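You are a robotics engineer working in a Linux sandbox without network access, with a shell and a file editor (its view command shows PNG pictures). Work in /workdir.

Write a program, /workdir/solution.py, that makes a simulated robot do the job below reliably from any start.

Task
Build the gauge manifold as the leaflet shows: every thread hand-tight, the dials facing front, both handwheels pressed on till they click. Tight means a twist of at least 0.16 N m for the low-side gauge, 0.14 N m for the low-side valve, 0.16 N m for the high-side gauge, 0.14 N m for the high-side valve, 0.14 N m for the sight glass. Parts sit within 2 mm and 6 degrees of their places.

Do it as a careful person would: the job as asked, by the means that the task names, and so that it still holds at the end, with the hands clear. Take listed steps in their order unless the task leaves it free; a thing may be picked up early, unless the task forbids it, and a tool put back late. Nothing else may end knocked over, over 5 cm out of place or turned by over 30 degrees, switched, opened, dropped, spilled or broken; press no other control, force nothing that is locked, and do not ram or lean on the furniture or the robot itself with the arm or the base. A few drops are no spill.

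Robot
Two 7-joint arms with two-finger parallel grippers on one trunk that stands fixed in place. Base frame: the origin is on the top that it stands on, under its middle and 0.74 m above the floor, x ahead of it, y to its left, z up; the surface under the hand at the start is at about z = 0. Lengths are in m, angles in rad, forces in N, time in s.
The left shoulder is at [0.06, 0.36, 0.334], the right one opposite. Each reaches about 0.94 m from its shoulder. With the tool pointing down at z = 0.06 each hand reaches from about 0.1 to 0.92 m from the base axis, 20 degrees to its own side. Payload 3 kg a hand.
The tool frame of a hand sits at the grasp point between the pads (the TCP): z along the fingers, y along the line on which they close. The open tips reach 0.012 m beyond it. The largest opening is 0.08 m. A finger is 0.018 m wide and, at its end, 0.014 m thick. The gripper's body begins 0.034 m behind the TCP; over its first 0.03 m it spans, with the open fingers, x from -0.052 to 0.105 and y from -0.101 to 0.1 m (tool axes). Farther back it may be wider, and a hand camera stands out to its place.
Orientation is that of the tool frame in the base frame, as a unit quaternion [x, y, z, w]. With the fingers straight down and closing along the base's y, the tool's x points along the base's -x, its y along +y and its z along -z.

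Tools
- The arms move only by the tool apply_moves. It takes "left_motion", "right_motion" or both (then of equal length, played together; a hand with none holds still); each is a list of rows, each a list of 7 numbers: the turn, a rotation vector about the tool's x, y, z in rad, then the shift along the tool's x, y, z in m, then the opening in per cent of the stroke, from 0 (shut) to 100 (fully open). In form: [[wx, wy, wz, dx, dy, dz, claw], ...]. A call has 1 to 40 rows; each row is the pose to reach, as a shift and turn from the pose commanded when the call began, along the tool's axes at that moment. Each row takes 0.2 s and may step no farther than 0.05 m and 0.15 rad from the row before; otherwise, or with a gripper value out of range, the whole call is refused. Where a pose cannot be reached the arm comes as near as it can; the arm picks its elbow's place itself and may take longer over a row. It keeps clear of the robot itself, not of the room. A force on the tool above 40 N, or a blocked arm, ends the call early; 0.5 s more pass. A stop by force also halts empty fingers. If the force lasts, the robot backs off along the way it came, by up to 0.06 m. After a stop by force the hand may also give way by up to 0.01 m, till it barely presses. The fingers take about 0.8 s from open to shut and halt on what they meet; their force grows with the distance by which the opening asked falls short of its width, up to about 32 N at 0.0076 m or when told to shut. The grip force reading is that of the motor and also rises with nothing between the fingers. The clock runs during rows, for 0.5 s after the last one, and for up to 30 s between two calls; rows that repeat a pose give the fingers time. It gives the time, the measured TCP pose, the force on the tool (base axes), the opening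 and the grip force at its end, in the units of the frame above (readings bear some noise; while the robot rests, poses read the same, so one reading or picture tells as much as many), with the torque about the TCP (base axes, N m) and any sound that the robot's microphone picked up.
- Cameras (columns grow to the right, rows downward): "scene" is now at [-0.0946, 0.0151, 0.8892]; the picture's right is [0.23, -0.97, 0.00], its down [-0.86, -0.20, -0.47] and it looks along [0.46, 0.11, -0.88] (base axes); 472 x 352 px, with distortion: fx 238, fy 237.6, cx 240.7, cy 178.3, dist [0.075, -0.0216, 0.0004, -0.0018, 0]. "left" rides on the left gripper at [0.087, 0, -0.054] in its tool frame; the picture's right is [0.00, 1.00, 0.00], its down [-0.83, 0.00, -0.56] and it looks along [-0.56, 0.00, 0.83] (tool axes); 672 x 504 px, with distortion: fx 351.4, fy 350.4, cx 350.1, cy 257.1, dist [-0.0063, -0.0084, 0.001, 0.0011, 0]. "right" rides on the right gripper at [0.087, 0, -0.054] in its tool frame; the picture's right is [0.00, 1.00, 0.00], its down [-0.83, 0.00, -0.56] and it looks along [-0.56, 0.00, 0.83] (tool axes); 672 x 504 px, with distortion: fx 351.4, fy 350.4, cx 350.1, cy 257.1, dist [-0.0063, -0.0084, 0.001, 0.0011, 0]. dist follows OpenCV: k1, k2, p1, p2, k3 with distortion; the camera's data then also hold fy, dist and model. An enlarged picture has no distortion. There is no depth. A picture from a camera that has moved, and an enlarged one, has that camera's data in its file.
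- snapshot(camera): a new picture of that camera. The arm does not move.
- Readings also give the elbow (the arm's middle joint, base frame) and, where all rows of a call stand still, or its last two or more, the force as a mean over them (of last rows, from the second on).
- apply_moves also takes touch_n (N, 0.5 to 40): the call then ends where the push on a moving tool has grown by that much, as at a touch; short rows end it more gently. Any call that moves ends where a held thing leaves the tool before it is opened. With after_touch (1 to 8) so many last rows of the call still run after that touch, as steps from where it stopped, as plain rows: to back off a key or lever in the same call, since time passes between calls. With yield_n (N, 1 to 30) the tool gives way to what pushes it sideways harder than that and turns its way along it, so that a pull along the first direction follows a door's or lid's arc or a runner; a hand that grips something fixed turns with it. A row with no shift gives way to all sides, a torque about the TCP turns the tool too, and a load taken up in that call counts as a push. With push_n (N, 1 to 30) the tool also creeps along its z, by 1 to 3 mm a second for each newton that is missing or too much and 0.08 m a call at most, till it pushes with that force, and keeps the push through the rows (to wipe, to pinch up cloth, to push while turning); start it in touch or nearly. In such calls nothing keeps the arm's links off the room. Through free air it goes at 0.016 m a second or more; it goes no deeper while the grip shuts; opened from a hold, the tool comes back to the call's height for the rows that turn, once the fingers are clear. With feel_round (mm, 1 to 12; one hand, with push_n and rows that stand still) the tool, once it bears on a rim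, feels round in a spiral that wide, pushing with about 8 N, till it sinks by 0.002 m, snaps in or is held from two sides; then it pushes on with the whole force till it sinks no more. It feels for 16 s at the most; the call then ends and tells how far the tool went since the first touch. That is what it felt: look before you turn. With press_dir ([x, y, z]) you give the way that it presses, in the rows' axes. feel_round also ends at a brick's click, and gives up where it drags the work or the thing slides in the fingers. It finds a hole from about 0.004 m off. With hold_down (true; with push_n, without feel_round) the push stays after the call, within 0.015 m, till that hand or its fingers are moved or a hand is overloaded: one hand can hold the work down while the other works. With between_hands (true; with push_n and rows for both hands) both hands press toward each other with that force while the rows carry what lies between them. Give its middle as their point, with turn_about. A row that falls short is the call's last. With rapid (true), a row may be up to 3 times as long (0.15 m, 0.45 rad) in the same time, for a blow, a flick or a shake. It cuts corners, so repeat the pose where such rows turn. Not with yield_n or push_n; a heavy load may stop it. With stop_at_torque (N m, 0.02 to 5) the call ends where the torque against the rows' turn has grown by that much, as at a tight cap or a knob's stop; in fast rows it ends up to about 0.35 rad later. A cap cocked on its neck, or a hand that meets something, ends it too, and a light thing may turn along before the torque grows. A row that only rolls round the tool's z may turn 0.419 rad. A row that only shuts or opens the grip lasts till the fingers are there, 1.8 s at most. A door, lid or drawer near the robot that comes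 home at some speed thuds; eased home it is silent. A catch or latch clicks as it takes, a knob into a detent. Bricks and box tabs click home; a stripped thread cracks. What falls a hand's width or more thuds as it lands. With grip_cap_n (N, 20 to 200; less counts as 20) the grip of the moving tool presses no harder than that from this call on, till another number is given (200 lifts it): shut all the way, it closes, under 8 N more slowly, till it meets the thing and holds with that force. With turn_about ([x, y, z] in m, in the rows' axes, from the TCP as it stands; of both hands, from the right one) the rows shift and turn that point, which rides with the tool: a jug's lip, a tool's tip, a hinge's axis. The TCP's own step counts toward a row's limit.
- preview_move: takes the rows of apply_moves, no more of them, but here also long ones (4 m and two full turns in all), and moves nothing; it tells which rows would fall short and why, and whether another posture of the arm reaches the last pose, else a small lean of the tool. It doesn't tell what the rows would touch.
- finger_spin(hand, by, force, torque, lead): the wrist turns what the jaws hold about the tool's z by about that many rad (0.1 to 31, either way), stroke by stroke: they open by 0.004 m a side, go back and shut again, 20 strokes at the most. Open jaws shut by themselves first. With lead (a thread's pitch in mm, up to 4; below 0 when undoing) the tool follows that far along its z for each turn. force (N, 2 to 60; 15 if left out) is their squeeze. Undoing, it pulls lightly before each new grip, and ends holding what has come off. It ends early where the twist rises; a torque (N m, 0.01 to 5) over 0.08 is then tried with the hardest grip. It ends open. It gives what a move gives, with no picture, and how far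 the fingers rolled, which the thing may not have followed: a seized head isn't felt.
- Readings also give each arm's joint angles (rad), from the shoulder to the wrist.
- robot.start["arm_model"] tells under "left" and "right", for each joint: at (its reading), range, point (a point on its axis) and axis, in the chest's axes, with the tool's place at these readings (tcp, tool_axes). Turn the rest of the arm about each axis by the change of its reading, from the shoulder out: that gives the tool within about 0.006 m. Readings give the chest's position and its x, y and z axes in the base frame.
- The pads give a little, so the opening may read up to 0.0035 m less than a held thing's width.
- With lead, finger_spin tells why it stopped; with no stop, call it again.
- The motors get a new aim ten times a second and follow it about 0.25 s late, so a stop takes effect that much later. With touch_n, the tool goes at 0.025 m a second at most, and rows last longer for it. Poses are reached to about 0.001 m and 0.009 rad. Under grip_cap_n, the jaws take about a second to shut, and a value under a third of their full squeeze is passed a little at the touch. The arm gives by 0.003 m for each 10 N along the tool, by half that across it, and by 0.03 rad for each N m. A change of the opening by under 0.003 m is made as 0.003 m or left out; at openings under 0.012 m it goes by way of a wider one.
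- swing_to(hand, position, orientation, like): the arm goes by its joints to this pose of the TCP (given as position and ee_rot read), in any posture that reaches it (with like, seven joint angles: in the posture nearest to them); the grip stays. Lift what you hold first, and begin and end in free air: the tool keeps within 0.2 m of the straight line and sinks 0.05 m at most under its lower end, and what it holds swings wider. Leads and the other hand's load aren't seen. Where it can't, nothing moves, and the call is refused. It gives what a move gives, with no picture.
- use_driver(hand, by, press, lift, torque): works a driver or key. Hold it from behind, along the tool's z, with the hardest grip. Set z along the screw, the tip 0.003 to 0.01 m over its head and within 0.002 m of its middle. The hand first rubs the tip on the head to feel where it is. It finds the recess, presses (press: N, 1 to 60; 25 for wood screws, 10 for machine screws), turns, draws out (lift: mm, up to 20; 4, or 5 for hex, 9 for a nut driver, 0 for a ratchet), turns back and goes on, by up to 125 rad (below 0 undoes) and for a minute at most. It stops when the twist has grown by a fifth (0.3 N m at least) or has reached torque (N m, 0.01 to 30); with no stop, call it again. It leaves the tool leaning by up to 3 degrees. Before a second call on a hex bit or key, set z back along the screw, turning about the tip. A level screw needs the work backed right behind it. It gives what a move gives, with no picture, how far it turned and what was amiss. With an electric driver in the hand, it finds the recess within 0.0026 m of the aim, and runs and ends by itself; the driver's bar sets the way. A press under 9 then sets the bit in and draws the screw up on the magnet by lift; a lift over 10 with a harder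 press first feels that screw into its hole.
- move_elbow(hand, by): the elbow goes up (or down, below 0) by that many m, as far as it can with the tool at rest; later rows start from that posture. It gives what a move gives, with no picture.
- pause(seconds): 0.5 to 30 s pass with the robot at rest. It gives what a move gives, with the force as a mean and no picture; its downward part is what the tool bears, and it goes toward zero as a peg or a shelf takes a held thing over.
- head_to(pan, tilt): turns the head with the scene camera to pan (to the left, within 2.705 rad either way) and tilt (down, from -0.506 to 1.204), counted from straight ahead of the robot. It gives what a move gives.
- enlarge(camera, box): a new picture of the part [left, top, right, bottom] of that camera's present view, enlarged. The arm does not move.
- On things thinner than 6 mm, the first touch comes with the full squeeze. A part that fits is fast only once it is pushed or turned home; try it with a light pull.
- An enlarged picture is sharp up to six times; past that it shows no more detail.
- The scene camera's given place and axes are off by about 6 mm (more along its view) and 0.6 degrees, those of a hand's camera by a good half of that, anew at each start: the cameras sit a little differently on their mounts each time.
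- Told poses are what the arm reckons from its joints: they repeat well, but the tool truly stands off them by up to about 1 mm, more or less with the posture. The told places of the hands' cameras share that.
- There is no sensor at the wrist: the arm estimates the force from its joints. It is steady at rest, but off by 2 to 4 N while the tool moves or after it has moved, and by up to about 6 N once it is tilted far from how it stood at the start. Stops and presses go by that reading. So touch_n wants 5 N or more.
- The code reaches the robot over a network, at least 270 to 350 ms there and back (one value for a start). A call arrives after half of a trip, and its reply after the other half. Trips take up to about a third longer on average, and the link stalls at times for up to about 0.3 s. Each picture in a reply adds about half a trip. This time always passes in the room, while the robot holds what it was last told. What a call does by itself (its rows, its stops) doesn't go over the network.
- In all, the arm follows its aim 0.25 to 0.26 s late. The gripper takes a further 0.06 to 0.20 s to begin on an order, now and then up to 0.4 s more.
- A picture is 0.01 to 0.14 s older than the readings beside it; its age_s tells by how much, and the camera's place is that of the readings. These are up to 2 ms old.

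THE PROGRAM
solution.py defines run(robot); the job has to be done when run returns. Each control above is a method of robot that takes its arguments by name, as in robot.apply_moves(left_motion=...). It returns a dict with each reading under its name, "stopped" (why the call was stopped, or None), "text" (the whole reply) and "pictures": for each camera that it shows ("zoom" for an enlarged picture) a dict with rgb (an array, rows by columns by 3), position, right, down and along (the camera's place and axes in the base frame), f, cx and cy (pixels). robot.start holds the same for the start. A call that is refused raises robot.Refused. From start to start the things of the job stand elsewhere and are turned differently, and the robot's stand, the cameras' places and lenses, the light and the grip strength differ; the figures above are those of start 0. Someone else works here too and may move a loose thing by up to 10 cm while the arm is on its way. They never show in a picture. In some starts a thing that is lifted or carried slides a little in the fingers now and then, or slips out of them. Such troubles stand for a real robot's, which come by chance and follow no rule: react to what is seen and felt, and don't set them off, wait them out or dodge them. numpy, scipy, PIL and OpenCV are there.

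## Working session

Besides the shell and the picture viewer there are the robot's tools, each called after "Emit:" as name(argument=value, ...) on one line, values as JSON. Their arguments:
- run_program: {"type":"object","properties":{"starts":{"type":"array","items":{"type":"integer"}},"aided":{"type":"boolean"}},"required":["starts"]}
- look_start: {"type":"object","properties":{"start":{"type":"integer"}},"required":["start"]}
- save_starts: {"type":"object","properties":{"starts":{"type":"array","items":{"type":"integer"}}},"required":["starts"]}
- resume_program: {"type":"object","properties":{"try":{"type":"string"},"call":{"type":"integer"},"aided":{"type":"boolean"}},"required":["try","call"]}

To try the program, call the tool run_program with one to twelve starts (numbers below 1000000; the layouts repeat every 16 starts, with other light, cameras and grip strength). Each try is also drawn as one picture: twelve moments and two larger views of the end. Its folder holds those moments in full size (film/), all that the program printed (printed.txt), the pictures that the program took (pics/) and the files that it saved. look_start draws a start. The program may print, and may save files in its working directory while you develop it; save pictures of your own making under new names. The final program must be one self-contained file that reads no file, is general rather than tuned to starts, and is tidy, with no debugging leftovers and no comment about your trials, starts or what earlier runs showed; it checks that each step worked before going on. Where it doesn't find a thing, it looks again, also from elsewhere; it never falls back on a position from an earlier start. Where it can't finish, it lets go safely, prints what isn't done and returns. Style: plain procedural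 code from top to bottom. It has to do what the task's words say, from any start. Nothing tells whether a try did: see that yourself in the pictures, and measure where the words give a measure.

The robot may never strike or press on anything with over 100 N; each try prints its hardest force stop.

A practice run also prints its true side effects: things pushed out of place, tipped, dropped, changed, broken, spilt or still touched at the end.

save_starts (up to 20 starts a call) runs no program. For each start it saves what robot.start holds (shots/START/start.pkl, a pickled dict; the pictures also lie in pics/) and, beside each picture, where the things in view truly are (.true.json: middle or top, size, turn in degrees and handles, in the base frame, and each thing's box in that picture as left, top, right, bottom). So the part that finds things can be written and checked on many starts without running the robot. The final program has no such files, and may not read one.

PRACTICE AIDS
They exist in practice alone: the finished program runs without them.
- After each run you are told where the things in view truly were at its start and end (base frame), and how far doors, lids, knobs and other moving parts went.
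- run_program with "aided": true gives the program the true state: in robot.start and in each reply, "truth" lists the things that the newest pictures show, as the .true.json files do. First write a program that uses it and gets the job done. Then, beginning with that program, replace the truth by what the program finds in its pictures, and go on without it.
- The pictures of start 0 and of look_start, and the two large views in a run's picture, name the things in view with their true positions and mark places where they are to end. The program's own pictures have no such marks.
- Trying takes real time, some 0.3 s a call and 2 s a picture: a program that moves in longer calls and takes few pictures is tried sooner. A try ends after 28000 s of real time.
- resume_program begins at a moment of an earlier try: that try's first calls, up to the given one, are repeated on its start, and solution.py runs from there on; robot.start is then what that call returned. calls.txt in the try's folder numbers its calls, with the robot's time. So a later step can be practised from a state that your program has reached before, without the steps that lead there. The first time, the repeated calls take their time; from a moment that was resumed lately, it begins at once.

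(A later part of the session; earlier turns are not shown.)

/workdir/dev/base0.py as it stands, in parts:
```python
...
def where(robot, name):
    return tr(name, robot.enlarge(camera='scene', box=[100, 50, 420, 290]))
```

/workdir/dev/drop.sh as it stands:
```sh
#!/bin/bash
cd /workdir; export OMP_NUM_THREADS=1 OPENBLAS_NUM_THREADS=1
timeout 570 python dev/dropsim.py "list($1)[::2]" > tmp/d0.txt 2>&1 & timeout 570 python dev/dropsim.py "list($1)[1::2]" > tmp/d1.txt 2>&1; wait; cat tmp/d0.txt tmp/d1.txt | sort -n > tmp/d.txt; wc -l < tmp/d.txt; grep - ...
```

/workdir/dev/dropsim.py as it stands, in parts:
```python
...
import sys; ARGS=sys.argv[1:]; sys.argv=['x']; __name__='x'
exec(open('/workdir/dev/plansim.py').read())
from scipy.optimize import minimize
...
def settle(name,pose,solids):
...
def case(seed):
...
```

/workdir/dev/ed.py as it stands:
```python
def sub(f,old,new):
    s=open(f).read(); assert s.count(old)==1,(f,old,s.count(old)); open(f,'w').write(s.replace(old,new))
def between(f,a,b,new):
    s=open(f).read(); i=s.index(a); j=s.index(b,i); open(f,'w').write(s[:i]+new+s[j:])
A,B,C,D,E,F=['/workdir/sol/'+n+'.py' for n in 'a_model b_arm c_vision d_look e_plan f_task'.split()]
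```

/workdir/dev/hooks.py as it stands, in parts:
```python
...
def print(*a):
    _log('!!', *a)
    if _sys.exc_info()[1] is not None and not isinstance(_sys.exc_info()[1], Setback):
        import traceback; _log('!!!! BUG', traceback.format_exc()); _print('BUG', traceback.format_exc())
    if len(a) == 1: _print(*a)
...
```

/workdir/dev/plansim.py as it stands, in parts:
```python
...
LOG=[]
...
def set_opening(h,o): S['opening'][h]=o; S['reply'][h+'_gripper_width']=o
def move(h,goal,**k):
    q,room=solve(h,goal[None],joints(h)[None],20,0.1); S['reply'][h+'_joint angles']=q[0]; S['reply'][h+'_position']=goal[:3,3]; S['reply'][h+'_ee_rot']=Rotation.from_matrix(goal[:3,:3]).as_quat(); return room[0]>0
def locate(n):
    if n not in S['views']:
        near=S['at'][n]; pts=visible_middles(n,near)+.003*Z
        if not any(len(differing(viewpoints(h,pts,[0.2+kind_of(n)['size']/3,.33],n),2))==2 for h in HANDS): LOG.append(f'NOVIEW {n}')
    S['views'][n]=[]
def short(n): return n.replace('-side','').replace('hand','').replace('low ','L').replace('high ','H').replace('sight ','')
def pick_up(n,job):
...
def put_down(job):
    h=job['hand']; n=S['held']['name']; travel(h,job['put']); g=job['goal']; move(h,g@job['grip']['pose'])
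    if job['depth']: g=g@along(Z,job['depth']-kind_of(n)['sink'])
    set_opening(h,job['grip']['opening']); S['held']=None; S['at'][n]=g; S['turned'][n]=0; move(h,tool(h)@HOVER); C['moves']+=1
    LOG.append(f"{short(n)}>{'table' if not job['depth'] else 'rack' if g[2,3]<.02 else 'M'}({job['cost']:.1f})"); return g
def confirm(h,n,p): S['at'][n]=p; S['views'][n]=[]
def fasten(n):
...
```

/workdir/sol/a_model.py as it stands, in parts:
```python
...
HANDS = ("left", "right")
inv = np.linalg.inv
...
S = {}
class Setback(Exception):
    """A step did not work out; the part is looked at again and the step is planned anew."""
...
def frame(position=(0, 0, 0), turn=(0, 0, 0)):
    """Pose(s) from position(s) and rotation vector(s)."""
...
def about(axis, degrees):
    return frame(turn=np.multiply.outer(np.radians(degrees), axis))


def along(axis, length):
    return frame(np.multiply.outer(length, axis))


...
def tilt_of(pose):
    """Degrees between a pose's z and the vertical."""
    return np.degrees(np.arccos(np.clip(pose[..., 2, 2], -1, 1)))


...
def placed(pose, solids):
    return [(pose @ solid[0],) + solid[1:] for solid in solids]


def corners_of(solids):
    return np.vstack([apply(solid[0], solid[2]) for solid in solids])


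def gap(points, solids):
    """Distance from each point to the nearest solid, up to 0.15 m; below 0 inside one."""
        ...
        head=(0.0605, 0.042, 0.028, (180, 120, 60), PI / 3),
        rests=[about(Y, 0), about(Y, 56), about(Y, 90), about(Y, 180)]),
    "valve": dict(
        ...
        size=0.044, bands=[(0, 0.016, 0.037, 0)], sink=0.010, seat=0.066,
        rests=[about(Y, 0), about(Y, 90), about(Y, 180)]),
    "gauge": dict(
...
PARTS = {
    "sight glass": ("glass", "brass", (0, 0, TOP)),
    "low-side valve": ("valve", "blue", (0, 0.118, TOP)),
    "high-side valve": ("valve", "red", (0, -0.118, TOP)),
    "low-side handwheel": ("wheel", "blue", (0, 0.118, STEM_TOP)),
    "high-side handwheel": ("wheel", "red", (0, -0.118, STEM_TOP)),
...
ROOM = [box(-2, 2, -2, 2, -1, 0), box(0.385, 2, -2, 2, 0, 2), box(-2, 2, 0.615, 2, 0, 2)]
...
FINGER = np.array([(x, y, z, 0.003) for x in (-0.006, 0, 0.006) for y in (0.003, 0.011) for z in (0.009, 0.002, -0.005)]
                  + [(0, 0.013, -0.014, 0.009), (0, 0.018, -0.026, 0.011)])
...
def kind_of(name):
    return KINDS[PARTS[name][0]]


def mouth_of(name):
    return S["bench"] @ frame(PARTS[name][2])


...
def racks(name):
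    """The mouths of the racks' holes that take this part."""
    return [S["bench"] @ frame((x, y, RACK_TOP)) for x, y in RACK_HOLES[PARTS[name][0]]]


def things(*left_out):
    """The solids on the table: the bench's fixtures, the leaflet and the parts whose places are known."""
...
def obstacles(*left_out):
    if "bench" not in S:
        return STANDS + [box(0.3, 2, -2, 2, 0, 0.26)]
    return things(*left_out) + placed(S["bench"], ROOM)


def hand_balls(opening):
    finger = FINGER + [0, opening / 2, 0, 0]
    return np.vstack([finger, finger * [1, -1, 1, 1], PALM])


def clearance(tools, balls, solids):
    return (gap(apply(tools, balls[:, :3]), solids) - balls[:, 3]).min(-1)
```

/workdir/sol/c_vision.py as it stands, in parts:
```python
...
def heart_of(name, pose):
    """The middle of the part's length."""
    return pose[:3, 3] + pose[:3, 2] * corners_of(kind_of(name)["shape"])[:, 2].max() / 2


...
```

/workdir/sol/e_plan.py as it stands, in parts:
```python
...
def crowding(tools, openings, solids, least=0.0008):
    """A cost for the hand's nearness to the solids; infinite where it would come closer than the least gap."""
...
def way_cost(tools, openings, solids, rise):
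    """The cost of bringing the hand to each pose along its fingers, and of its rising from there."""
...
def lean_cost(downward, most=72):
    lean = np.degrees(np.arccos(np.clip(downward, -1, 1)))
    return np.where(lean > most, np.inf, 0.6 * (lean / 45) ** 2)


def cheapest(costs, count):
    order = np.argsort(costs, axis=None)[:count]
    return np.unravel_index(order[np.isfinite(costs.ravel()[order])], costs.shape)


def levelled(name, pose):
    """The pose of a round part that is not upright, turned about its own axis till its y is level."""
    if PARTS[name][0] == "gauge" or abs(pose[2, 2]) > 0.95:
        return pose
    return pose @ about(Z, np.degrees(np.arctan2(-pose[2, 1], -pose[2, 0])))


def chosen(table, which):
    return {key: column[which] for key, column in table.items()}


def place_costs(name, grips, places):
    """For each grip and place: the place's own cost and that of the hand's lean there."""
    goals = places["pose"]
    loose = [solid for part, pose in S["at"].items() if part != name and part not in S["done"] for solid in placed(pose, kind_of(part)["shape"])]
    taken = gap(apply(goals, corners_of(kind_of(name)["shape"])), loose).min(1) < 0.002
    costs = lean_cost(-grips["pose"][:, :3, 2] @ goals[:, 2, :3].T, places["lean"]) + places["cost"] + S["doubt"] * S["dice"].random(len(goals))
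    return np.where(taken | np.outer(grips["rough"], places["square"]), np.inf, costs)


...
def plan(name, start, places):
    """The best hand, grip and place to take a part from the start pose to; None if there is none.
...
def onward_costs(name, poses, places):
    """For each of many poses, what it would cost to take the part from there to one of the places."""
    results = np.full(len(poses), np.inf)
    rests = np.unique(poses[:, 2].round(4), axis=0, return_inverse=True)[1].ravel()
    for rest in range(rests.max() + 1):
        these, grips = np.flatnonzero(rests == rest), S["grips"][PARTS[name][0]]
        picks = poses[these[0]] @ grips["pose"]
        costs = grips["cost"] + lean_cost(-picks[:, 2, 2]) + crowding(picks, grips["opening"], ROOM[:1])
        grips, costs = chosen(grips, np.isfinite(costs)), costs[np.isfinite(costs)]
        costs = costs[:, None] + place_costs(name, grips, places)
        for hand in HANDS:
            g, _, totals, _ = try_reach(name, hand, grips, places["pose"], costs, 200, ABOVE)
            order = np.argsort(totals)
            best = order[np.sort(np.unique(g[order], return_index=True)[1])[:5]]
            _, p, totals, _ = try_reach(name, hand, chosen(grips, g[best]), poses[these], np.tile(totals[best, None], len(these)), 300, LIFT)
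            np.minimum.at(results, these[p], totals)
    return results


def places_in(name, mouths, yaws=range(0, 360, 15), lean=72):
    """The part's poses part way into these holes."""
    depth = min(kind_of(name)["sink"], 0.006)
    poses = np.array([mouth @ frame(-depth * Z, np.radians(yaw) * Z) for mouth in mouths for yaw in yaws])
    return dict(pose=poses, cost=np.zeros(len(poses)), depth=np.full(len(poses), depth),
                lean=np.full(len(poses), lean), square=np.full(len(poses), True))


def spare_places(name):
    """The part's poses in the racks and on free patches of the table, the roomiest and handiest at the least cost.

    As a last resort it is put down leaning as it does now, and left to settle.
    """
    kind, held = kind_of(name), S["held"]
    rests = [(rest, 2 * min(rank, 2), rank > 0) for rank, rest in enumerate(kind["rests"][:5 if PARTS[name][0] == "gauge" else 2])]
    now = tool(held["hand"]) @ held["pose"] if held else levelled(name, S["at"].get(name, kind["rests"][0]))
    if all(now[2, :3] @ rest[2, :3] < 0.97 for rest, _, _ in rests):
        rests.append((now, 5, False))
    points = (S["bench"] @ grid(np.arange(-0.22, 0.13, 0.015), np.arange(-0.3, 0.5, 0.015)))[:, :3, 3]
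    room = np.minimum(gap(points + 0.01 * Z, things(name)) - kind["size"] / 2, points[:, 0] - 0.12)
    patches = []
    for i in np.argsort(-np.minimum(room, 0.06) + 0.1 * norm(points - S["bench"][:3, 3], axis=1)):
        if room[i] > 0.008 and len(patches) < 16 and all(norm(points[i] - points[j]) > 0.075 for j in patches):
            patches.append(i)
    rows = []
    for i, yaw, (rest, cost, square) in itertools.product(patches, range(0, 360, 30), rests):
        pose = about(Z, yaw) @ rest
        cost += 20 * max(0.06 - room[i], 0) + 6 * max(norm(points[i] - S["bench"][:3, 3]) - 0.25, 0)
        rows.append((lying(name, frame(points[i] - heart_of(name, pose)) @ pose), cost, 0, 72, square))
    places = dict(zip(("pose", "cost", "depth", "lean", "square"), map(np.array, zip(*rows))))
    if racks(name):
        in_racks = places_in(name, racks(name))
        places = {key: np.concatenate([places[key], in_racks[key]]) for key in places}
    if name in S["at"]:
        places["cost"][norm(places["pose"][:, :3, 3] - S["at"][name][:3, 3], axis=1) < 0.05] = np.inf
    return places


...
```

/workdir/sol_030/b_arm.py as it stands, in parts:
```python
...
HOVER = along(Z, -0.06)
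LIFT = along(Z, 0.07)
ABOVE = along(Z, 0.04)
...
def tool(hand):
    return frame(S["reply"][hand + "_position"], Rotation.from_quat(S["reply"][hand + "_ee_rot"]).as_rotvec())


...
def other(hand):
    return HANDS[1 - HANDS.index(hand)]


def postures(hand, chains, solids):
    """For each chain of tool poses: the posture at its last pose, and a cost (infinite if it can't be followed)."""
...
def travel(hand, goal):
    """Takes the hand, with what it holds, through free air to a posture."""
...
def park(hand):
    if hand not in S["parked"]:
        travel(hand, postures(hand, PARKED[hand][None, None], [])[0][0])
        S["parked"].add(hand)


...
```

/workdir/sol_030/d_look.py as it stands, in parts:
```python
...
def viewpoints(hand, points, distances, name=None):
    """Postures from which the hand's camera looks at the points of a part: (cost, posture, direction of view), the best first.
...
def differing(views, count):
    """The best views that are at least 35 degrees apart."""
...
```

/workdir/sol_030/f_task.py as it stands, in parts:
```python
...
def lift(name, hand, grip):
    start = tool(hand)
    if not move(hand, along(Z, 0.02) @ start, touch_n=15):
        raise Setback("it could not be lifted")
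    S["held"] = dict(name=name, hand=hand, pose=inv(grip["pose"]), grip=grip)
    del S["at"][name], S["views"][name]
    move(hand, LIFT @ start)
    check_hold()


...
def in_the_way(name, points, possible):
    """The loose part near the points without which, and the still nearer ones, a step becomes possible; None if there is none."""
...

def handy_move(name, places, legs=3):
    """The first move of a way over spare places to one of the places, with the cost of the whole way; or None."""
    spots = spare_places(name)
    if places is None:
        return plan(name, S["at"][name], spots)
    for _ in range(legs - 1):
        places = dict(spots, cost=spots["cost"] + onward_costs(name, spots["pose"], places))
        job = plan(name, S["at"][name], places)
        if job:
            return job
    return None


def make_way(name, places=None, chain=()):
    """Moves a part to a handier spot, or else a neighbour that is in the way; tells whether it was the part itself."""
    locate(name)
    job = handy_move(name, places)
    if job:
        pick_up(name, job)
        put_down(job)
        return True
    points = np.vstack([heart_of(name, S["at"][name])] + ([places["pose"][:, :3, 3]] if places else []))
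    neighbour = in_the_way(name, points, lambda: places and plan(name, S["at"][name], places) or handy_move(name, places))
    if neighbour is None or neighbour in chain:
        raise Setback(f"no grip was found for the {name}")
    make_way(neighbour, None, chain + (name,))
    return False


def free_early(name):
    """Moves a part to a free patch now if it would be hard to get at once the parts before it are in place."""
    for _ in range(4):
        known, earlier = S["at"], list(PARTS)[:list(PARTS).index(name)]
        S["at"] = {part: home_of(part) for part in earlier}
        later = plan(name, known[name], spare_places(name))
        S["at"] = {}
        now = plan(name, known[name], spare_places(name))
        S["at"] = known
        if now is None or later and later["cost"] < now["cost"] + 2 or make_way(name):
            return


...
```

```bash
cd /workdir; grep ' ok ' tmp/d.txt | cut -c1-130; cat > tmp/v.py <<'EOF'
import sys; A=sys.argv[1:]; sys.argv=['x']
exec(open('/workdir/dev/dropsim.py').read())
for seed in map(int,A):
    name=case(seed); start=S['at'][name]; grips=S['grips'][PARTS[name][0]]; picks=levelled(name,start)@grips['pose']
    c=grips['cost']+lean_cost(-picks[:,2,2]); live=np.isfinite(c); n0=live.sum()
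    c[live]+=way_cost(picks[live],grips['opening'][live],things(name),LIFT); live=np.isfinite(c)
    print(seed,name,(heart_of(name,start)-S['bench'][:3,3]).round(3),'tilt',tilt_of(start).round(),'grips',n0,live.sum(),'min',c.min().round(1),'square',(live&~grips['rough']).sum(),'leans',np.unique((180-tilt_of(picks[live&~grips['rough']])).round(-1)))
    t=time.time(); sp=spare_places(name); job=plan(name,start,sp); print('  spare',job and round(job['cost'],1),job and tilt_of(job['goal']).round(),f'{time.time()-t:.0f}s')
    t=time.time(); pl=places_in(name,[mouth_of(name)],range(0,360,15),50 if 'wheel' in name else 72) if 'gauge' not in name else places_in(name,racks(name))
    oc=onward_costs(name,sp['pose'],pl); tl=tilt_of(sp['pose']).round(); print('  onward',{k:(oc[tl==k].min().round(1),np.isfinite(oc[tl==k]).sum()) for k in np.unique(tl)},f'{time.time()-t:.0f}s')
    t=time.time(); oc=onward_costs(name,sp['pose'],dict(sp,cost=sp['cost']+oc)); print('  onward2',{k:(oc[tl==k].min().round(1),np.isfinite(oc[tl==k]).sum()) for k in np.unique(tl)},f'{time.time()-t:.0f}s')
EOF
OMP_NUM_THREADS=1 python tmp/v.py 5 16 6 0 23 24 | sed 's/np.float64//g; s/np.int64//g'
```

```text
1 ok Lwheel [0.043 0.136 0.031] tilt 143 6s: Lwheel>table(6.2) Lwheel>M(2.5)
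2 ok Lgauge [-0.065  0.035  0.047] tilt 159 11s: Lgauge>table(7.0) Lgauge>rack(2.6) Lgauge>M(1.2)
3 ok Lgauge [-0.134  0.057  0.026] tilt 61 1s: Lgauge>rack(2.6) Lgauge>M(0.2)
4 ok Lgauge [0.014 0.193 0.029] tilt 90 1s: Lgauge>rack(2.5) Lgauge>M(1.0)
7 ok Hgauge [ 0.058 -0.046  0.018] tilt 97 12s: Hgauge>table(6.1) Hgauge>rack(2.0) Hgauge>M(0.9)
8 ok Lgauge [-0.063 -0.026  0.031] tilt 54 2s: Lgauge>rack(3.5) Lgauge>M(1.0)
9 ok Hvalve [ 0.018 -0.304  0.011] tilt 112 7s: Hvalve>table(13.3) Hvalve>M(3.3) sw60
10 ok Lgauge [-0.068  0.007  0.014] tilt 91 2s: Lgauge>rack(4.8) Lgauge>M(0.8)
11 ok glass [0.084 0.084 0.012] tilt 59 32s: Lgauge>table(7.7) glass>table(13.1) glass>M(4.7)
12 ok Hwheel [ 0.057 -0.078  0.044] tilt 105 7s: Hwheel>table(4.9) Hwheel>M(2.3)
13 ok Hgauge [-0.142 -0.019  0.013] tilt 90 14s: Hgauge>table(5.6) Hgauge>rack(3.1) Hgauge>M(1.0)
14 ok Lvalve [-0.074  0.093  0.011] tilt 112 8s: Lvalve>table(6.6) Lvalve>M(2.8) sw60
15 ok Hgauge [ 0.087 -0.153  0.03 ] tilt 83 1s: Hgauge>rack(2.6) Hgauge>M(0.9)
17 ok Lgauge [0.044 0.036 0.035] tilt 121 12s: Lgauge>table(6.5) Lgauge>rack(2.6) Lgauge>M(1.2)
18 ok Hgauge [-0.092  0.009  0.036] tilt 112 13s: Hgauge>table(6.5) Hgauge>rack(1.4) Hgauge>M(0.9)
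19 ok Hwheel [ 0.066 -0.096  0.057] tilt 60 1s: Hwheel>M(1.5)
20 ok Hgauge [0.043 0.03  0.053] tilt 12 1s: Hgauge>rack(0.9) Hgauge>M(0.6)
22 ok Lgauge [-0.044 -0.053  0.049] tilt 48 1s: Lgauge>rack(1.3) Lgauge>M(1.3)
25 ok Lwheel [-0.005  0.092  0.06 ] tilt 158 6s: Lwheel>table(13.7) Lwheel>M(4.3)
26 ok Hgauge [-0.197  0.007  0.044] tilt 156 14s: Hgauge>table(9.9) Hgauge>rack(3.6) Hgauge>M(1.2)
28 ok Hwheel [ 0.001 -0.199  0.034] tilt 85 1s: Hwheel>M(3.4)
30 ok glass [ 0.049 -0.061  0.013] tilt 58 1s: glass>M(1.8)
32 ok Hgauge [ 0.015 -0.052  0.066] tilt 36 1s: Hgauge>rack(1.9) Hgauge>M(0.6)
```

```bash
cd /workdir; sed -i 's/^for seed in map/from builtins import print\nfor seed in map/' tmp/v.py; OMP_NUM_THREADS=1 python tmp/v.py 5 16 6 0 23 24 | sed 's/np.float64//g; s/np.int64//g'
```

```text
5 high-side handwheel [-0.085 -0.2    0.024] tilt 180.0 grips 10152 2408 min 0.2 square 1311 leans [ 0. 10. 20. 30. 40. 50. 60.]
  spare 6.2 180.0 1s
  onward {(0.0): ((0.8), (117)), (90.0): ((1.7), (78)), (180.0): ((inf), (0))} 3s
  onward2 {(0.0): ((1.8), (111)), (90.0): ((inf), (0)), (180.0): ((inf), (0))} 2s
16 low-side handwheel [0.04  0.176 0.024] tilt 180.0 grips 10152 1007 min 0.4 square 693 leans [ 0. 10. 20. 30. 40. 50. 60.]
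  spare 7.1 180.0 2s
  onward {(0.0): ((0.9), (69)), (90.0): ((2.5), (32)), (180.0): ((inf), (0))} 2s
  onward2 {(0.0): ((2.3), (85)), (90.0): ((inf), (0)), (180.0): ((inf), (0))} 2s
6 low-side handwheel [ 0.109 -0.028  0.018] tilt 83.0 grips 7228 1 min 3.9 square 0 leans []
  spare None None 1s
  onward {(0.0): ((0.9), (108)), (90.0): ((1.9), (50))} 3s
  onward2 {(0.0): ((1.9), (115)), (90.0): ((5.4), (108))} 2s
0 low-side gauge [-0.041  0.079  0.039] tilt 122.0 grips 1492 2 min 2.5 square 2 leans [20.]
  spare None None 0s
  onward {(0.0): ((0.3), (96)), (64.0): ((0.9), (82)), (90.0): ((2.6), (116)), (122.0): ((inf), (0))} 7s
  onward2 {(0.0): ((0.6), (95)), (64.0): ((1.2), (83)), (90.0): ((3.2), (112)), (122.0): ((7.9), (49))} 8s
23 sight glass [ 0.031 -0.001  0.018] tilt 180.0 grips 10008 26 min 0.8 square 26 leans [ 0. 10. 20. 30. 40.]
  spare 6.9 180.0 1s
  onward {(0.0): ((0.4), (148)), (56.0): ((1.1), (79)), (180.0): ((inf), (0))} 4s
  onward2 {(0.0): ((1.0), (138)), (56.0): ((1.7), (83)), (180.0): ((inf), (0))} 5s
24 high-side valve [ 0.009 -0.168  0.012] tilt 90.0 grips 7998 0 min inf square 0 leans []
  spare None None 1s
  onward {(0.0): ((0.4), (153)), (90.0): ((3.3), (95))} 4s
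  onward2 {(0.0): ((0.9), (154)), (90.0): ((4.1), (113))} 4s
```

```bash
cd /workdir; cat > tmp/e.py <<'EOF'
import sys; sys.path.insert(0,'/workdir/dev')
from ed import *
sub(E,'''def place_costs(name''','''def alike(poses):
    """Groups of the poses that differ only by a shift along the table and a turn about the vertical."""
    groups = np.unique(poses[:, 2].round(4), axis=0, return_inverse=True)[1].ravel()
    return [np.flatnonzero(groups == group) for group in range(groups.max() + 1)]


def place_costs(name''')
sub(E,'''    return np.where(taken | np.outer''','''    for these in alike(goals):
        costs[np.ix_(np.isinf(crowding(goals[these[0]] @ grips["pose"], grips["opening"], ROOM[:1])), these)] = np.inf
    return np.where(taken | np.outer''')
sub(E,'''    rests = np.unique(poses[:, 2].round(4), axis=0, return_inverse=True)[1].ravel()
    for rest in range(rests.max() + 1):
        these, grips = np.flatnonzero(rests == rest), S["grips"][PARTS[name][0]]
''','''    for these in alike(poses):
        grips = S["grips"][PARTS[name][0]]
''')
sub(E,'''enumerate(kind["rests"][:5 if PARTS[name][0] == "gauge" else 2])]''','''enumerate(kind["rests"]) if tilt_of(rest) < 120]''')
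EOF
python tmp/e.py;  OMP_NUM_THREADS=1 python tmp/v.py 5 0 23  | sed 's/np.float64//g; s/np.int64//g'
```

```text
5 high-side handwheel [-0.085 -0.2    0.024] tilt 180.0 grips 10152 2408 min 0.2 square 1311 leans [ 0. 10. 20. 30. 40. 50. 60.]
  spare 6.2 180.0 2s
  onward {(0.0): ((0.8), (117)), (90.0): ((1.7), (78)), (180.0): ((inf), (0))} 3s
  onward2 {(0.0): ((1.8), (110)), (90.0): ((4.1), (122)), (180.0): ((inf), (0))} 3s
0 low-side gauge [-0.041  0.079  0.039] tilt 122.0 grips 1492 2 min 2.5 square 2 leans [20.]
  spare None None 0s
  onward {(0.0): ((0.3), (96)), (64.0): ((0.9), (83)), (90.0): ((2.6), (113)), (122.0): ((inf), (0))} 7s
  onward2 {(0.0): ((0.6), (95)), (64.0): ((1.2), (83)), (90.0): ((3.1), (111)), (122.0): ((7.9), (46))} 8s
23 sight glass [ 0.031 -0.001  0.018] tilt 180.0 grips 10008 26 min 0.8 square 26 leans [ 0. 10. 20. 30. 40.]
  spare 6.9 180.0 1s
  onward {(0.0): ((0.4), (149)), (56.0): ((1.0), (83)), (90.0): ((2.4), (57)), (180.0): ((inf), (0))} 5s
  onward2 {(0.0): ((1.0), (136)), (56.0): ((1.6), (80)), (90.0): ((3.9), (97)), (180.0): ((inf), (0))} 6s
```

```bash
cd /workdir; cat > tmp/w.py <<'EOF'
import sys; A=sys.argv[1:]; sys.argv=['x']
exec(open('/workdir/dev/dropsim.py').read())
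from builtins import print
name=case(5); sp=spare_places(name); g=S['grips']['wheel']; tl=tilt_of(sp['pose']).round()
ok={}
for k in (0,90,180):
    p=sp['pose'][tl==k][0]; t=p@g['pose']; ok[k]=np.isfinite(crowding(t,g['opening'],ROOM[:1])+lean_cost(-t[:,2,2])); print(k,p[2].round(3),ok[k].sum(),np.unique((180-tilt_of(t[ok[k]])).round(-1)))
for a,b in ((0,90),(180,90)):
    both=ok[a]&ok[b]&~g['rough']; print(a,b,both.sum(), g['cost'][both][:10])
    for k in (a,b):
        p=sp['pose'][tl==k]; t=(p[:,None]@g['pose'][both]).reshape(-1,4,4); o=np.tile(g['opening'][both],len(p))
        w=way_cost(t,o,things(name),ABOVE); print('  ',k,np.isfinite(w).sum(),len(w))
        if np.isfinite(w).any(): print('     post',[np.isfinite(postures(h,t[np.isfinite(w)][:300,None],obstacles())[1]).sum() for h in HANDS])
EOF
OMP_NUM_THREADS=1 python tmp/w.py
```

```text
0 [0. 0. 1. 0.] 1080 [ 0. 10. 20. 30. 40. 50.]
90 [-1.     0.     0.     0.018] 1164 [ 0. 10. 20. 30. 40. 50.]
180 [-0.003  0.002 -1.     0.016] 1224 [ 0. 10. 20. 30. 40. 50.]
0 90 0 []
   0 0 0
   90 0 0
180 90 0 []
   180 0 0
   90 0 0
```

```bash
cd /workdir; cat > tmp/e.py <<'EOF'
import sys; sys.path.insert(0,'/workdir/dev')
from ed import *
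sub(A,'rests=[about(Y, 0), about(Y, 56), about(Y, 90), about(Y, 180)]','rests=[about(Y, 0), about(Y, 56), about(Y, 103), about(Y, 180)]')
sub(A,'rests=[about(Y, 0), about(Y, 90), about(Y, 180)]','rests=[about(Y, 0), about(Y, 103), about(Y, 180)]')
s=open(E).read().rstrip('\n')+'''


def plan_push(name):
    """A hand, a posture and the tool's first and last pose to shove a part into the open with shut fingers; or None."""
    pose, dice, count = S["at"][name], S["dice"], 30000
    own, others = placed(pose, kind_of(name)["shape"]), things(name)
    middle = max(own, key=lambda solid: solid[1].prod())[0][:3, 3]
    ways = about(Z, dice.uniform(0, 360, count))[:, :3, 0]
    tips = middle - ways * dice.uniform(0.012, 0.06, (count, 1)) + Z * dice.uniform(-0.012, 0.002, (count, 1))
    leans = dice.uniform(-50, 30, count)
    tools = frame(tips) @ about(Z, dice.uniform(0, 360, count)) @ about(Y, 180 + leans) @ along(Z, -0.012)
    near = np.abs(clearance(tools, hand_balls(0)[:2 * len(FINGER)], own) - 0.005) < 0.002
    tools, shifts, leans = tools[near], ways[near] * dice.uniform(0.03, 0.09, (near.sum(), 1)), leans[near]
    shut = np.zeros(len(tools))
    rooms = gap(corners_of(own)[::3] + np.linspace(0, 1, 7)[:, None, None, None] * shifts[:, None], others).min(2)
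    costs = 600 * (rooms[0] - rooms.min(0)) + 150 * np.maximum(0.035 - rooms[-1], 0) + (leans / 45) ** 2 + way_cost(tools, shut, things(), ABOVE)
    for share in (0.2, 0.4, 0.6, 0.8, 1):
        live = np.isfinite(costs)
        costs[live] += 0.3 * crowding(frame(share * shifts[live]) @ tools[live], shut[live], obstacles(name))
    best = cheapest(costs, 80)[0]
    ends, offers = frame(shifts[best]) @ tools[best], []
    for hand in HANDS:
        angles, extra = postures(hand, np.stack([ends, tools[best], tools[best] @ HOVER], 1), obstacles())
        offers += [(total, hand, *rest) for total, *rest in zip(costs[best] + extra, angles, tools[best], ends) if np.isfinite(total)]
    return min(offers, key=lambda offer: offer[0])[1:] if offers else None


'''
open(E,'w').write(s)
between(F,'def make_way(','def free_early(','''def push_out(name):
    """Shoves a part that the fingers cannot get round into the open."""
    offer = plan_push(name)
    if offer is None:
        raise Setback(f"no grip was found for the {name}")
    hand, posture, start, end = offer
    park(other(hand))
    set_opening(hand, 0)
    travel(hand, posture)
    if move(hand, start, touch_n=8):
        move(hand, end, touch_n=8)
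        S["at"][name] = frame((tool(hand) - start)[:3, 3] * (0.9, 0.9, 0)) @ S["at"][name]
    del S["views"][name]
    move(hand, ABOVE @ tool(hand), touch_n=15)


def make_way(name, places=None, chain=()):
    """Moves a part to a handier spot, or else a neighbour that is in the way; tells whether it was the part itself."""
    locate(name)
    job = handy_move(name, places)
    if job is None:
        points = np.vstack([heart_of(name, S["at"][name])] + ([places["pose"][:, :3, 3]] if places else []))
        neighbour = in_the_way(name, points, lambda: places and plan(name, S["at"][name], places) or handy_move(name, places))
        if neighbour and neighbour not in chain:
            make_way(neighbour, None, chain + (name,))
            return False
        job = handy_move(name, None)
    if job is None:
        push_out(name)
    else:
        pick_up(name, job)
        put_down(job)
    return True


''')
sub(F,'''    if not move(hand, along(Z, 0.02) @ start, touch_n=15):
        raise Setback("it could not be lifted")''','''    move(hand, along(Z, 0.02) @ start, touch_n=15)
    if tool(hand)[2, 3] < start[2, 3] + 0.012:
        raise Setback("it could not be lifted")''')
sub('/workdir/dev/plansim.py','def confirm(','''def push_out(n):
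    o=plan_push(n)
    if o is None: raise Setback('nopush')
    h,q,a,b=o; park(other(h)); set_opening(h,0); travel(h,q); move(h,a); move(h,b); move(h,ABOVE@b); d=(b-a)[:3,3]*.9; p=frame(d)@S['at'][n]
    S['at'][n]=settle(n,along(Z,.002)@p,things(n)+ROOM[:1]) if 'settle' in globals() else p; del S['views'][n]; LOG.append(f'{short(n)} PUSH{d[:2].round(2)}')
def confirm(''')
sub('/workdir/dev/plansim.py',"    set_opening(h,job['grip']['opening']); S['held']=None;","""    elif 'settle' in globals() and tilt_of(g)>5: g=settle(n,g,ROOM[:1])
    set_opening(h,job['grip']['opening']); S['held']=None;""")
sub('/workdir/dev/plansim.py',"        if not any(len(differing(viewpoints(h,pts","        if 'settle' not in globals() and not any(len(differing(viewpoints(h,pts")
EOF
python tmp/e.py; dev/drop.sh "[0,5,6,16,21,23,24,11,27,29,31,33,34,35,36,37,38,39,40,41,42,43,44,45,46,47,48,49]"; cat tmp/d.txt | sed 's/-side//g; s/no grip was found for the/nogrip/g' | cut -c1-190
```

```text
28
3
0 ok Lgauge [-0.041  0.079  0.039] tilt 122 52s: Lgauge PUSH[0.02 0.02] Lgauge>table(11.3) Lgauge>rack(4.5) Lgauge>M(1.1)
5 ok Hwheel [-0.085 -0.2    0.024] tilt 180 6s: Hwheel>table(9.7) Hwheel>M(2.0)
6 ok Lwheel [ 0.109 -0.028  0.018] tilt 83 6s: Lwheel>table(12.2) Lwheel>M(2.6)
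11 ok glass [0.084 0.084 0.012] tilt 59 28s: Lgauge>table(7.6) glass>table(13.2) glass>M(3.8)
16 ok Lwheel [0.04  0.176 0.024] tilt 180 44s: Lgauge>table(4.0) Lwheel>table(24.2) Lwheel>table(18.3) Lwheel>table(8.5) Lwheel>M(4.8)
21 FAIL Hvalve [ 0.077 -0.282  0.013] tilt 116 157s: !!high valve - nopush !!high valve - nopush !!high valve - nopush
23 ok glass [ 0.031 -0.001  0.018] tilt 180 24s: glass>table(21.7) glass>table(14.3) glass>M(3.6)
24 FAIL Hvalve [ 0.009 -0.168  0.012] tilt 90 92s: !!high valve - nopush !!high valve - nopush !!high valve - nopush
27 ok glass [0.047 0.054 0.016] tilt 158 16s: glass>table(20.5) glass>M(4.4)
29 ok Hgauge [ 0.036 -0.042  0.044] tilt 120 12s: Hgauge>table(7.3) Hgauge>rack(2.3) Hgauge>M(1.1)
31 ok Lwheel [0.018 0.232 0.018] tilt 97 6s: Lwheel>table(7.3) Lwheel>M(3.6)
33 ok Hgauge [-0.045 -0.06   0.048] tilt 87 13s: Hgauge>rack(5.8) Hgauge>M(0.9)
34 ok glass [-0.077  0.149  0.011] tilt 180 25s: glass>table(21.0) glass>table(12.3) glass>M(2.6)
35 ok glass [0.037 0.074 0.02 ] tilt 84 10s: glass>table(10.8) glass>M(3.2)
36 ok Hvalve [-0.007 -0.127  0.057] tilt 112 7s: Hvalve>table(5.6) Hvalve>M(3.7) sw60
37 ok Lvalve [-0.038  0.121  0.011] tilt 90 7s: Lvalve>M(6.4)
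38 FAIL Lvalve [0.016 0.155 0.011] tilt 112 108s: !!low valve - nopush !!low valve - nopush !!low valve - nopush
39 ok Hgauge [-0.021 -0.041  0.08 ] tilt 151 12s: Hgauge>table(7.7) Hgauge>rack(3.2) Hgauge>M(0.9)
40 ok Lwheel [-0.066  0.151  0.018] tilt 97 5s: Lwheel>table(7.8) Lwheel>M(3.5)
41 ok Hwheel [ 0.018 -0.197  0.034] tilt 90 19s: Hgauge>table(6.0) Hwheel>table(7.5) Hwheel>M(2.1)
42 ok glass [-0.067  0.053  0.013] tilt 84 1s: glass>M(4.2)
43 ok Lwheel [0.038 0.077 0.015] tilt 180 28s: Lgauge>table(6.1) Lwheel>table(23.6) Lwheel>table(13.1) Lwheel>M(5.5)
44 ok Hwheel [ 0.01  -0.09   0.054] tilt 179 6s: Hwheel>table(9.6) Hwheel>M(2.5)
45 ok Hgauge [-0.025 -0.085  0.109] tilt 110 12s: Hgauge>table(8.2) Hgauge>rack(1.7) Hgauge>M(0.8)
46 ok Lwheel [0.085 0.167 0.017] tilt 36 12s: Lgauge>rack(1.3) Lwheel>M(2.1)
47 ok glass [ 0.014 -0.115  0.064] tilt 131 10s: glass>table(8.5) glass>M(1.8)
48 ok glass [0.069 0.001 0.017] tilt 127 8s: glass>table(14.6) glass>M(3.1)
49 ok glass [0.081 0.007 0.011] tilt 180 27s: glass>table(20.3) glass>table(12.6) glass>M(2.4)
```

```bash
cd /workdir; cat > tmp/w.py <<'EOF'
import sys; A=sys.argv[1:]; sys.argv=['x']
exec(open('/workdir/dev/dropsim.py').read())
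from builtins import print
import inspect
src=open('/workdir/sol/e_plan.py').read(); src=src[src.index('def plan_push'):]
src=src.replace("    for share in","    print('near',near.sum(),'way',np.isfinite(costs).sum(), 'first',np.isfinite(crowding(tools,shut,things())).sum())\n    for share in").replace("    best = cheapest","    print('path',np.isfinite(costs).sum(),costs.min())\n    best = cheapest")
exec(src)
for seed in (24,38):
    name=case(seed); p=inv(S['bench'])@S['at'][name]; print(p[:3,3],p[:3,2]); print({n:(heart_of(n,q)-S['bench'][:3,3]).round(3) for n,q in S['at'].items() if n not in S['done']})
    print(plan_push(name) is not None)
    for n in list(S['at']):
        if n!=name and n not in S['done']: del S['at'][n]
    print(plan_push(name) is not None)
EOF
OMP_NUM_THREADS=1 python tmp/w.py
```

```text
[ 0.0295 -0.1678  0.0124] [-1.      0.     -0.0012]
{'high-side valve': array([ 0.009, -0.168,  0.012]), 'low-side handwheel': array([-0.096,  0.089,  0.008]), 'high-side handwheel': array([-0.082, -0.083,  0.008]), 'low-side gauge': array([0.055, 0.195, 0.052]), 'high-side gauge': array([ 0.075, -0.167,  0.046])}
near 2981 way 28 first 37
path 0 inf
False
near 3039 way 151 first 194
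path 2 12.115158076707637
True
[0.0006 0.1426 0.0191] [ 0.7148  0.5945 -0.3683]
{'low-side valve': array([0.016, 0.155, 0.011]), 'high-side valve': array([ 0.072, -0.108,  0.011]), 'low-side handwheel': array([-0.1  ,  0.039,  0.008]), 'high-side handwheel': array([-0.132, -0.09 ,  0.008]), 'low-side gauge': array([0.049, 0.161, 0.046]), 'high-side gauge': array([ 0.055, -0.194,  0.052])}
near 3040 way 8 first 11
path 0 inf
False
near 2961 way 200 first 246
path 45 3.8593126664978805
True
```

```bash
cd /workdir; cat > tmp/e.py <<'EOF'
import sys; sys.path.insert(0,'/workdir/dev')
from ed import *
between(E,'    pose, dice, count = S["at"][name], S["dice"], 30000','    for share in (0.2','''    dice, count = S["dice"], 12000
    own, shut = placed(S["at"][name], kind_of(name)["shape"]), np.zeros(count)
    ways, leans = about(Z, dice.uniform(0, 360, count))[:, :3, 0], dice.uniform(-50, 30, count)
    tips = max(own, key=lambda solid: solid[1].prod())[0][:3, 3] - 0.09 * ways + Z * dice.uniform(-0.012, 0.002, (count, 1))
    tools = frame(tips) @ about(Z, dice.uniform(0, 360, count)) @ about(Y, 180 + leans) @ along(Z, -0.012)
    for _ in range(4):
        tools = frame(ways * (clearance(tools, hand_balls(0)[:2 * len(FINGER)], own) - 0.004)[:, None]) @ tools
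    shifts = ways * dice.uniform(0.03, 0.09, (count, 1))
    rooms = gap(corners_of(own)[::5] + np.linspace(0, 1, 7)[:, None, None, None] * shifts[:, None], things(name)).min(2)
    costs = 600 * (rooms[0] - rooms.min(0)) + 150 * np.maximum(0.035 - rooms[-1], 0) + (leans / 45) ** 2
    costs += way_cost(tools, shut, things(), ABOVE)
''')
sub(E,'''        offers += [(total, hand, *rest) for total, *rest in zip(costs[best] + extra, angles, tools[best], ends) if np.isfinite(total)]
    return min(offers, key=lambda offer: offer[0])[1:] if offers else None
''','''        jobs += [dict(cost=cost, hand=hand, posture=posture, start=start, end=end)
                 for cost, posture, start, end in zip(costs[best] + extra, angles, tools[best], ends) if cost < 12]
    return min(jobs, key=lambda job: job["cost"], default=None)
''')
sub(E,'ends, offers = frame(shifts[best]) @ tools[best], []','ends, jobs = frame(shifts[best]) @ tools[best], []')
between(F,'def handy_move(','def free_early(','''def handy_move(name, places=None, legs=3):
    """The first move of a way over spare places to one of the places, with the cost of the whole way; or None."""
    spots = spare_places(name)
    job = plan(name, S["at"][name], spots)
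    if job is None or places is None:
        return job
    for _ in range(legs - 1):
        places = dict(spots, cost=spots["cost"] + onward_costs(name, spots["pose"], places))
        job = plan(name, S["at"][name], places)
        if job:
            return job
    return None


def carry(name, job):
    pick_up(name, job)
    return put_down(job)


def shove(name, job):
    """Pushes a part that the fingers cannot get round into the open."""
    hand = job["hand"]
    park(other(hand))
    set_opening(hand, 0)
    travel(hand, job["posture"])
    if move(hand, job["start"], touch_n=8):
        move(hand, job["end"], touch_n=8)
        S["at"][name] = frame((tool(hand) - job["start"])[:3, 3] * (0.9, 0.9, 0)) @ S["at"][name]
    del S["views"][name]
    move(hand, ABOVE @ tool(hand), touch_n=15)


def make_way(name, places=None, chain=()):
    """Moves a part to a handier spot, or else a neighbour that is in the way; tells whether it was the part itself."""
    locate(name)
    points = np.vstack([heart_of(name, S["at"][name])] + ([places["pose"][:, :3, 3]] if places else []))
    means = [(carry, lambda: plan(name, S["at"][name], places) or handy_move(name, places))] if places else []
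    for action, planner in means + [(carry, lambda: handy_move(name)), (shove, lambda: plan_push(name))]:
        job = planner()
        if job:
            action(name, job)
            return True
        neighbour = in_the_way(name, points, planner)
        if neighbour and neighbour not in chain:
            make_way(neighbour, None, chain + (name,))
            return False
    raise Setback(f"no grip was found for the {name}")


''')
sub(F,'''            pick_up(name, job)
            confirm(job["hand"], name, put_down(job))''','''            confirm(job["hand"], name, carry(name, job))''')
between('/workdir/dev/plansim.py','def push_out(','def confirm(','''def shove(n,job):
    h,q,a,b=(job[k] for k in 'hand posture start end'.split()); park(other(h)); set_opening(h,0); travel(h,q); move(h,a); move(h,b); move(h,ABOVE@b); d=(b-a)[:3,3]*.9; p=frame(d)@S['at'][n]
    S['at'][n]=settle(n,along(Z,.002)@p,things(n)+ROOM[:1]) if 'settle' in globals() else p; del S['views'][n]; LOG.append(f'{short(n)} PUSH{d[:2].round(2)}({job["cost"]:.1f})')
''')
EOF
python tmp/e.py; dev/drop.sh "[24,38,0]+list(range(50,130))"; cat tmp/d.txt | sed 's/-side//g; s/no grip was found for the/nogrip/g' | grep 'FAIL\|PUSH\|!!' | cut -c1-190
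```

```text
56
1
0 ok Lgauge [-0.041  0.079  0.039] tilt 122 39s: Hgauge>table(4.0) Lgauge PUSH[-0.   -0.03](9.9) Lgauge PUSH[0.01 0.03](9.6) Lgauge PUSH[0.01 0.05](9.5) Lgauge PUSH[-0.05 -0.06](4.3) Lgauge>
24 ok Hvalve [ 0.009 -0.168  0.012] tilt 90 28s: Hgauge>table(5.5) Hvalve PUSH[ 0.03 -0.01](11.3) Hvalve>table(4.5) Hvalve>M(2.6)
38 ok Lvalve [0.016 0.155 0.011] tilt 112 27s: Lgauge>table(5.7) Lvalve PUSH[-0.05 -0.  ](5.4) Lvalve>table(8.9) Lvalve>M(4.3)
57 ok glass [0.031 0.104 0.014] tilt 92 21s: Lgauge>table(6.3) glass PUSH[0.   0.05](4.9) glass>M(4.0)
60 ok Lvalve [-0.043  0.167  0.012] tilt 90 43s: Lvalve PUSH[0.05 0.  ](9.5) Lvalve PUSH[0.03 0.  ](9.4) Lgauge>table(2.4) Lvalve PUSH[0.03 0.01](10.0) Lvalve PUSH[0.03 0.  ](9.4) Lvalve>M(8
69 ok glass [0.01  0.157 0.014] tilt 96 11s: glass PUSH[ 0.05 -0.01](4.4) glass>M(5.1)
70 ok Hwheel [-0.056 -0.071  0.018] tilt 97 6s: Hwheel PUSH[-0.06  0.05](1.5) Hwheel>M(4.6)
75 FAIL Hwheel [ 0.036 -0.098  0.015] tilt 180 330s: Hgauge>rack(2.5) Hwheel>table(7.0) Hwheel>table(6.2) Hwheel>table(6.5) Hwheel>table(6.2) Hwheel>table(6.4) Hwheel>table(6.2) Hwheel>table
92 ok Lwheel [-0.066  0.031  0.018] tilt 83 9s: Lwheel PUSH[-0.02 -0.07](5.9) Lwheel>M(2.4)
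102 ok Lwheel [0.123 0.171 0.018] tilt 93 19s: Lgauge>table(5.3) Lwheel PUSH[0.03 0.05](1.0) Lwheel PUSH[0.05 0.03](0.5) Lwheel>table(6.2) Lwheel>M(2.6)
```

```bash
cd /workdir; cat > tmp/w.py <<'EOF'
import sys; A=sys.argv[1:]; sys.argv=['x']
exec(open('/workdir/dev/dropsim.py').read())
from builtins import print
name=case(75); print(S['bench'][:3,3]); sp=spare_places(name); g=S['grips']['wheel']; tl=tilt_of(sp['pose']).round()
pl=places_in(name,[mouth_of(name)],range(0,360,15),50)
oc=onward_costs(name,sp['pose'],pl); print({k:(oc[tl==k].min().round(1),np.isfinite(oc[tl==k]).sum()) for k in np.unique(tl)})
ok={}
for k in np.unique(tl):
    p=sp['pose'][tl==k][0]; t=p@g['pose']; ok[k]=np.isfinite(crowding(t,g['opening'],ROOM[:1])+lean_cost(-t[:,2,2])); print(k,p[2].round(3),ok[k].sum(),np.unique((180-tilt_of(t[ok[k]])).round(-1)))
for a,b in ((180,103),):
    both=ok[a]&ok[b]&~g['rough']; print(a,b,both.sum(), g['cost'][both][:10])
    for k in (a,b):
        p=sp['pose'][tl==k]; t=(p[:,None]@g['pose'][both]).reshape(-1,4,4); o=np.tile(g['opening'][both],len(p))
        w=way_cost(t,o,things(name),ABOVE); print('  ',k,np.isfinite(w).sum(),len(w),w.min(), np.unique((180-tilt_of(t)).round()))
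        if np.isfinite(w).any():
            for h in HANDS: c=postures(h,t[np.isfinite(w)][::7,None],obstacles())[1]; print('     post',np.isfinite(c).sum(),len(c),c.min())
EOF
OMP_NUM_THREADS=1 python tmp/w.py | sed 's/np.float64//g; s/np.int64//g'; grep '^75' tmp/d.txt | cut -c1-500
```

```text
[0.255 0.12  0.   ]
{(0.0): ((1.1), (91)), (103.0): ((3.4), (20)), (180.0): ((inf), (0))}
0.0 [0. 0. 1. 0.] 1080 [ 0. 10. 20. 30. 40. 50.]
103.0 [-0.974  0.    -0.225  0.022] 1398 [ 0. 10. 20. 30. 40. 50. 60.]
180.0 [-0.004 -0.002 -1.     0.016] 1182 [ 0. 10. 20. 30. 40. 50.]
180 103 40 [0.15 0.71 0.15 0.71 0.15 0.71 0.15 0.71 0.15 0.71]
   180 2634 7680 0.0 [20. 30. 50.]
     post 288 377 0.1136112218366414
     post 17 377 0.44605248258347485
   103 2238 7680 0.0 [27. 28. 32. 47. 48. 57.]
     post 229 320 0.1157986706300196
     post 16 320 0.3821660797421854
75 FAIL Hwheel [ 0.036 -0.098  0.015] tilt 180 330s: Hgauge>rack(2.5) Hwheel>table(7.0) Hwheel>table(6.2) Hwheel>table(6.5) Hwheel>table(6.2) Hwheel>table(6.4) Hwheel>table(6.2) Hwheel>table(6.4) !!high-side handwheel - it did not stay in its hole Hwheel>table(6.4) Hwheel>table(6.8) Hwheel>table(6.9) Hwheel>table(6.9) Hwheel>table(6.6) Hwheel>table(7.0) Hwheel>table(7.0) Hwheel>table(7.1) !!high-side handwheel - it did not stay in its hole Hwheel>table(6.9) Hwheel>table(7.3) Hwheel>table(7.0) Hw
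```

```bash
cd /workdir; cat > tmp/w.py <<'EOF'
import sys; A=sys.argv[1:]; sys.argv=['x']
exec(open('/workdir/dev/dropsim.py').read())
from builtins import print
name=case(75)
_tr=try_reach
def try_reach(name,hand,grips,poses,costs,count,rise):
    r=_tr(name,hand,grips,poses,costs,count,rise)
    if V: print('   ',hand,len(grips['cost']),'pairs',np.isfinite(costs).sum(),'min',costs.min().round(1) if costs.size else None,'free',len(r[0]),'ok',np.isfinite(r[2]).sum(),r[2].min().round(1) if len(r[2]) else None)
    return r
for it in range(2):
    V=1; sp=spare_places(name); tl=tilt_of(sp['pose']).round(); print('at',S['at'][name][:3,3],'patches',np.unique(sp['pose'][tl==0][:,:2,3].round(2),axis=0).tolist(),np.unique(sp['cost'][tl==0].round(1)))
    job=plan(name,S['at'][name],chosen(sp,tl==103)); print(job and job['cost'])
    V=0; job=plan(name,S['at'][name],sp); print('any',job and (job['cost'],tilt_of(job['goal'])))
    if not job: S['at'].pop('high-side gauge'); job=plan(name,S['at'][name],sp)
    S['at'][name]=job['goal']
EOF
OMP_NUM_THREADS=1 python tmp/w.py | sed 's/np.float64//g; s/np.int64//g'
```

```text
at [0.2909 0.0219 0.0232] patches [[0.15, 0.03], [0.15, 0.11], [0.15, 0.21], [0.18, 0.47], [0.18, 0.62], [0.2, 0.54], [0.24, -0.15], [0.26, 0.42], [0.26, 0.5], [0.27, 0.57], [0.33, 0.45], [0.35, 0.05], [0.35, 0.12], [0.35, 0.2], [0.35, 0.59], [0.38, 0.51]] [0.3 0.5 0.6 0.8 1.  1.2 1.3 1.5]
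    left 0 pairs 0 min None free 0 ok 0 None
    right 0 pairs 0 min None free 0 ok 0 None
    left 0 pairs 0 min None free 0 ok 0 None
    right 0 pairs 0 min None free 0 ok 0 None
    left 0 pairs 0 min None free 0 ok 0 None
    right 0 pairs 0 min None free 0 ok 0 None
    left 0 pairs 0 min None free 0 ok 0 None
    right 0 pairs 0 min None free 0 ok 0 None
    left 0 pairs 0 min None free 0 ok 0 None
    right 0 pairs 0 min None free 0 ok 0 None
    left 0 pairs 0 min None free 0 ok 0 None
    right 0 pairs 0 min None free 0 ok 0 None
    left 0 pairs 0 min None free 0 ok 0 None
    right 0 pairs 0 min None free 0 ok 0 None
None
any None
at [0.155  0.105  0.0162] patches [[0.15, 0.03], [0.15, 0.11], [0.15, 0.21], [0.18, 0.47], [0.18, 0.62], [0.2, 0.54], [0.24, -0.15], [0.26, 0.42], [0.26, 0.5], [0.27, 0.57], [0.33, 0.45], [0.35, 0.05], [0.35, 0.12], [0.35, 0.2], [0.35, 0.59], [0.38, 0.51]] [0.3 0.5 0.6 0.8 1.  1.2 1.3 1.5 inf]
    left 0 pairs 0 min None free 0 ok 0 None
    right 0 pairs 0 min None free 0 ok 0 None
    left 0 pairs 0 min None free 0 ok 0 None
    right 0 pairs 0 min None free 0 ok 0 None
    left 0 pairs 0 min None free 0 ok 0 None
    right 0 pairs 0 min None free 0 ok 0 None
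    left 0 pairs 0 min None free 0 ok 0 None
    right 0 pairs 0 min None free 0 ok 0 None
    left 0 pairs 0 min None free 0 ok 0 None
    right 0 pairs 0 min None free 0 ok 0 None
    left 0 pairs 0 min None free 0 ok 0 None
    right 0 pairs 0 min None free 0 ok 0 None
    left 0 pairs 0 min None free 0 ok 0 None
    right 0 pairs 0 min None free 0 ok 0 None
None
any ((6.995640065325961), (179.73978451825803))
```

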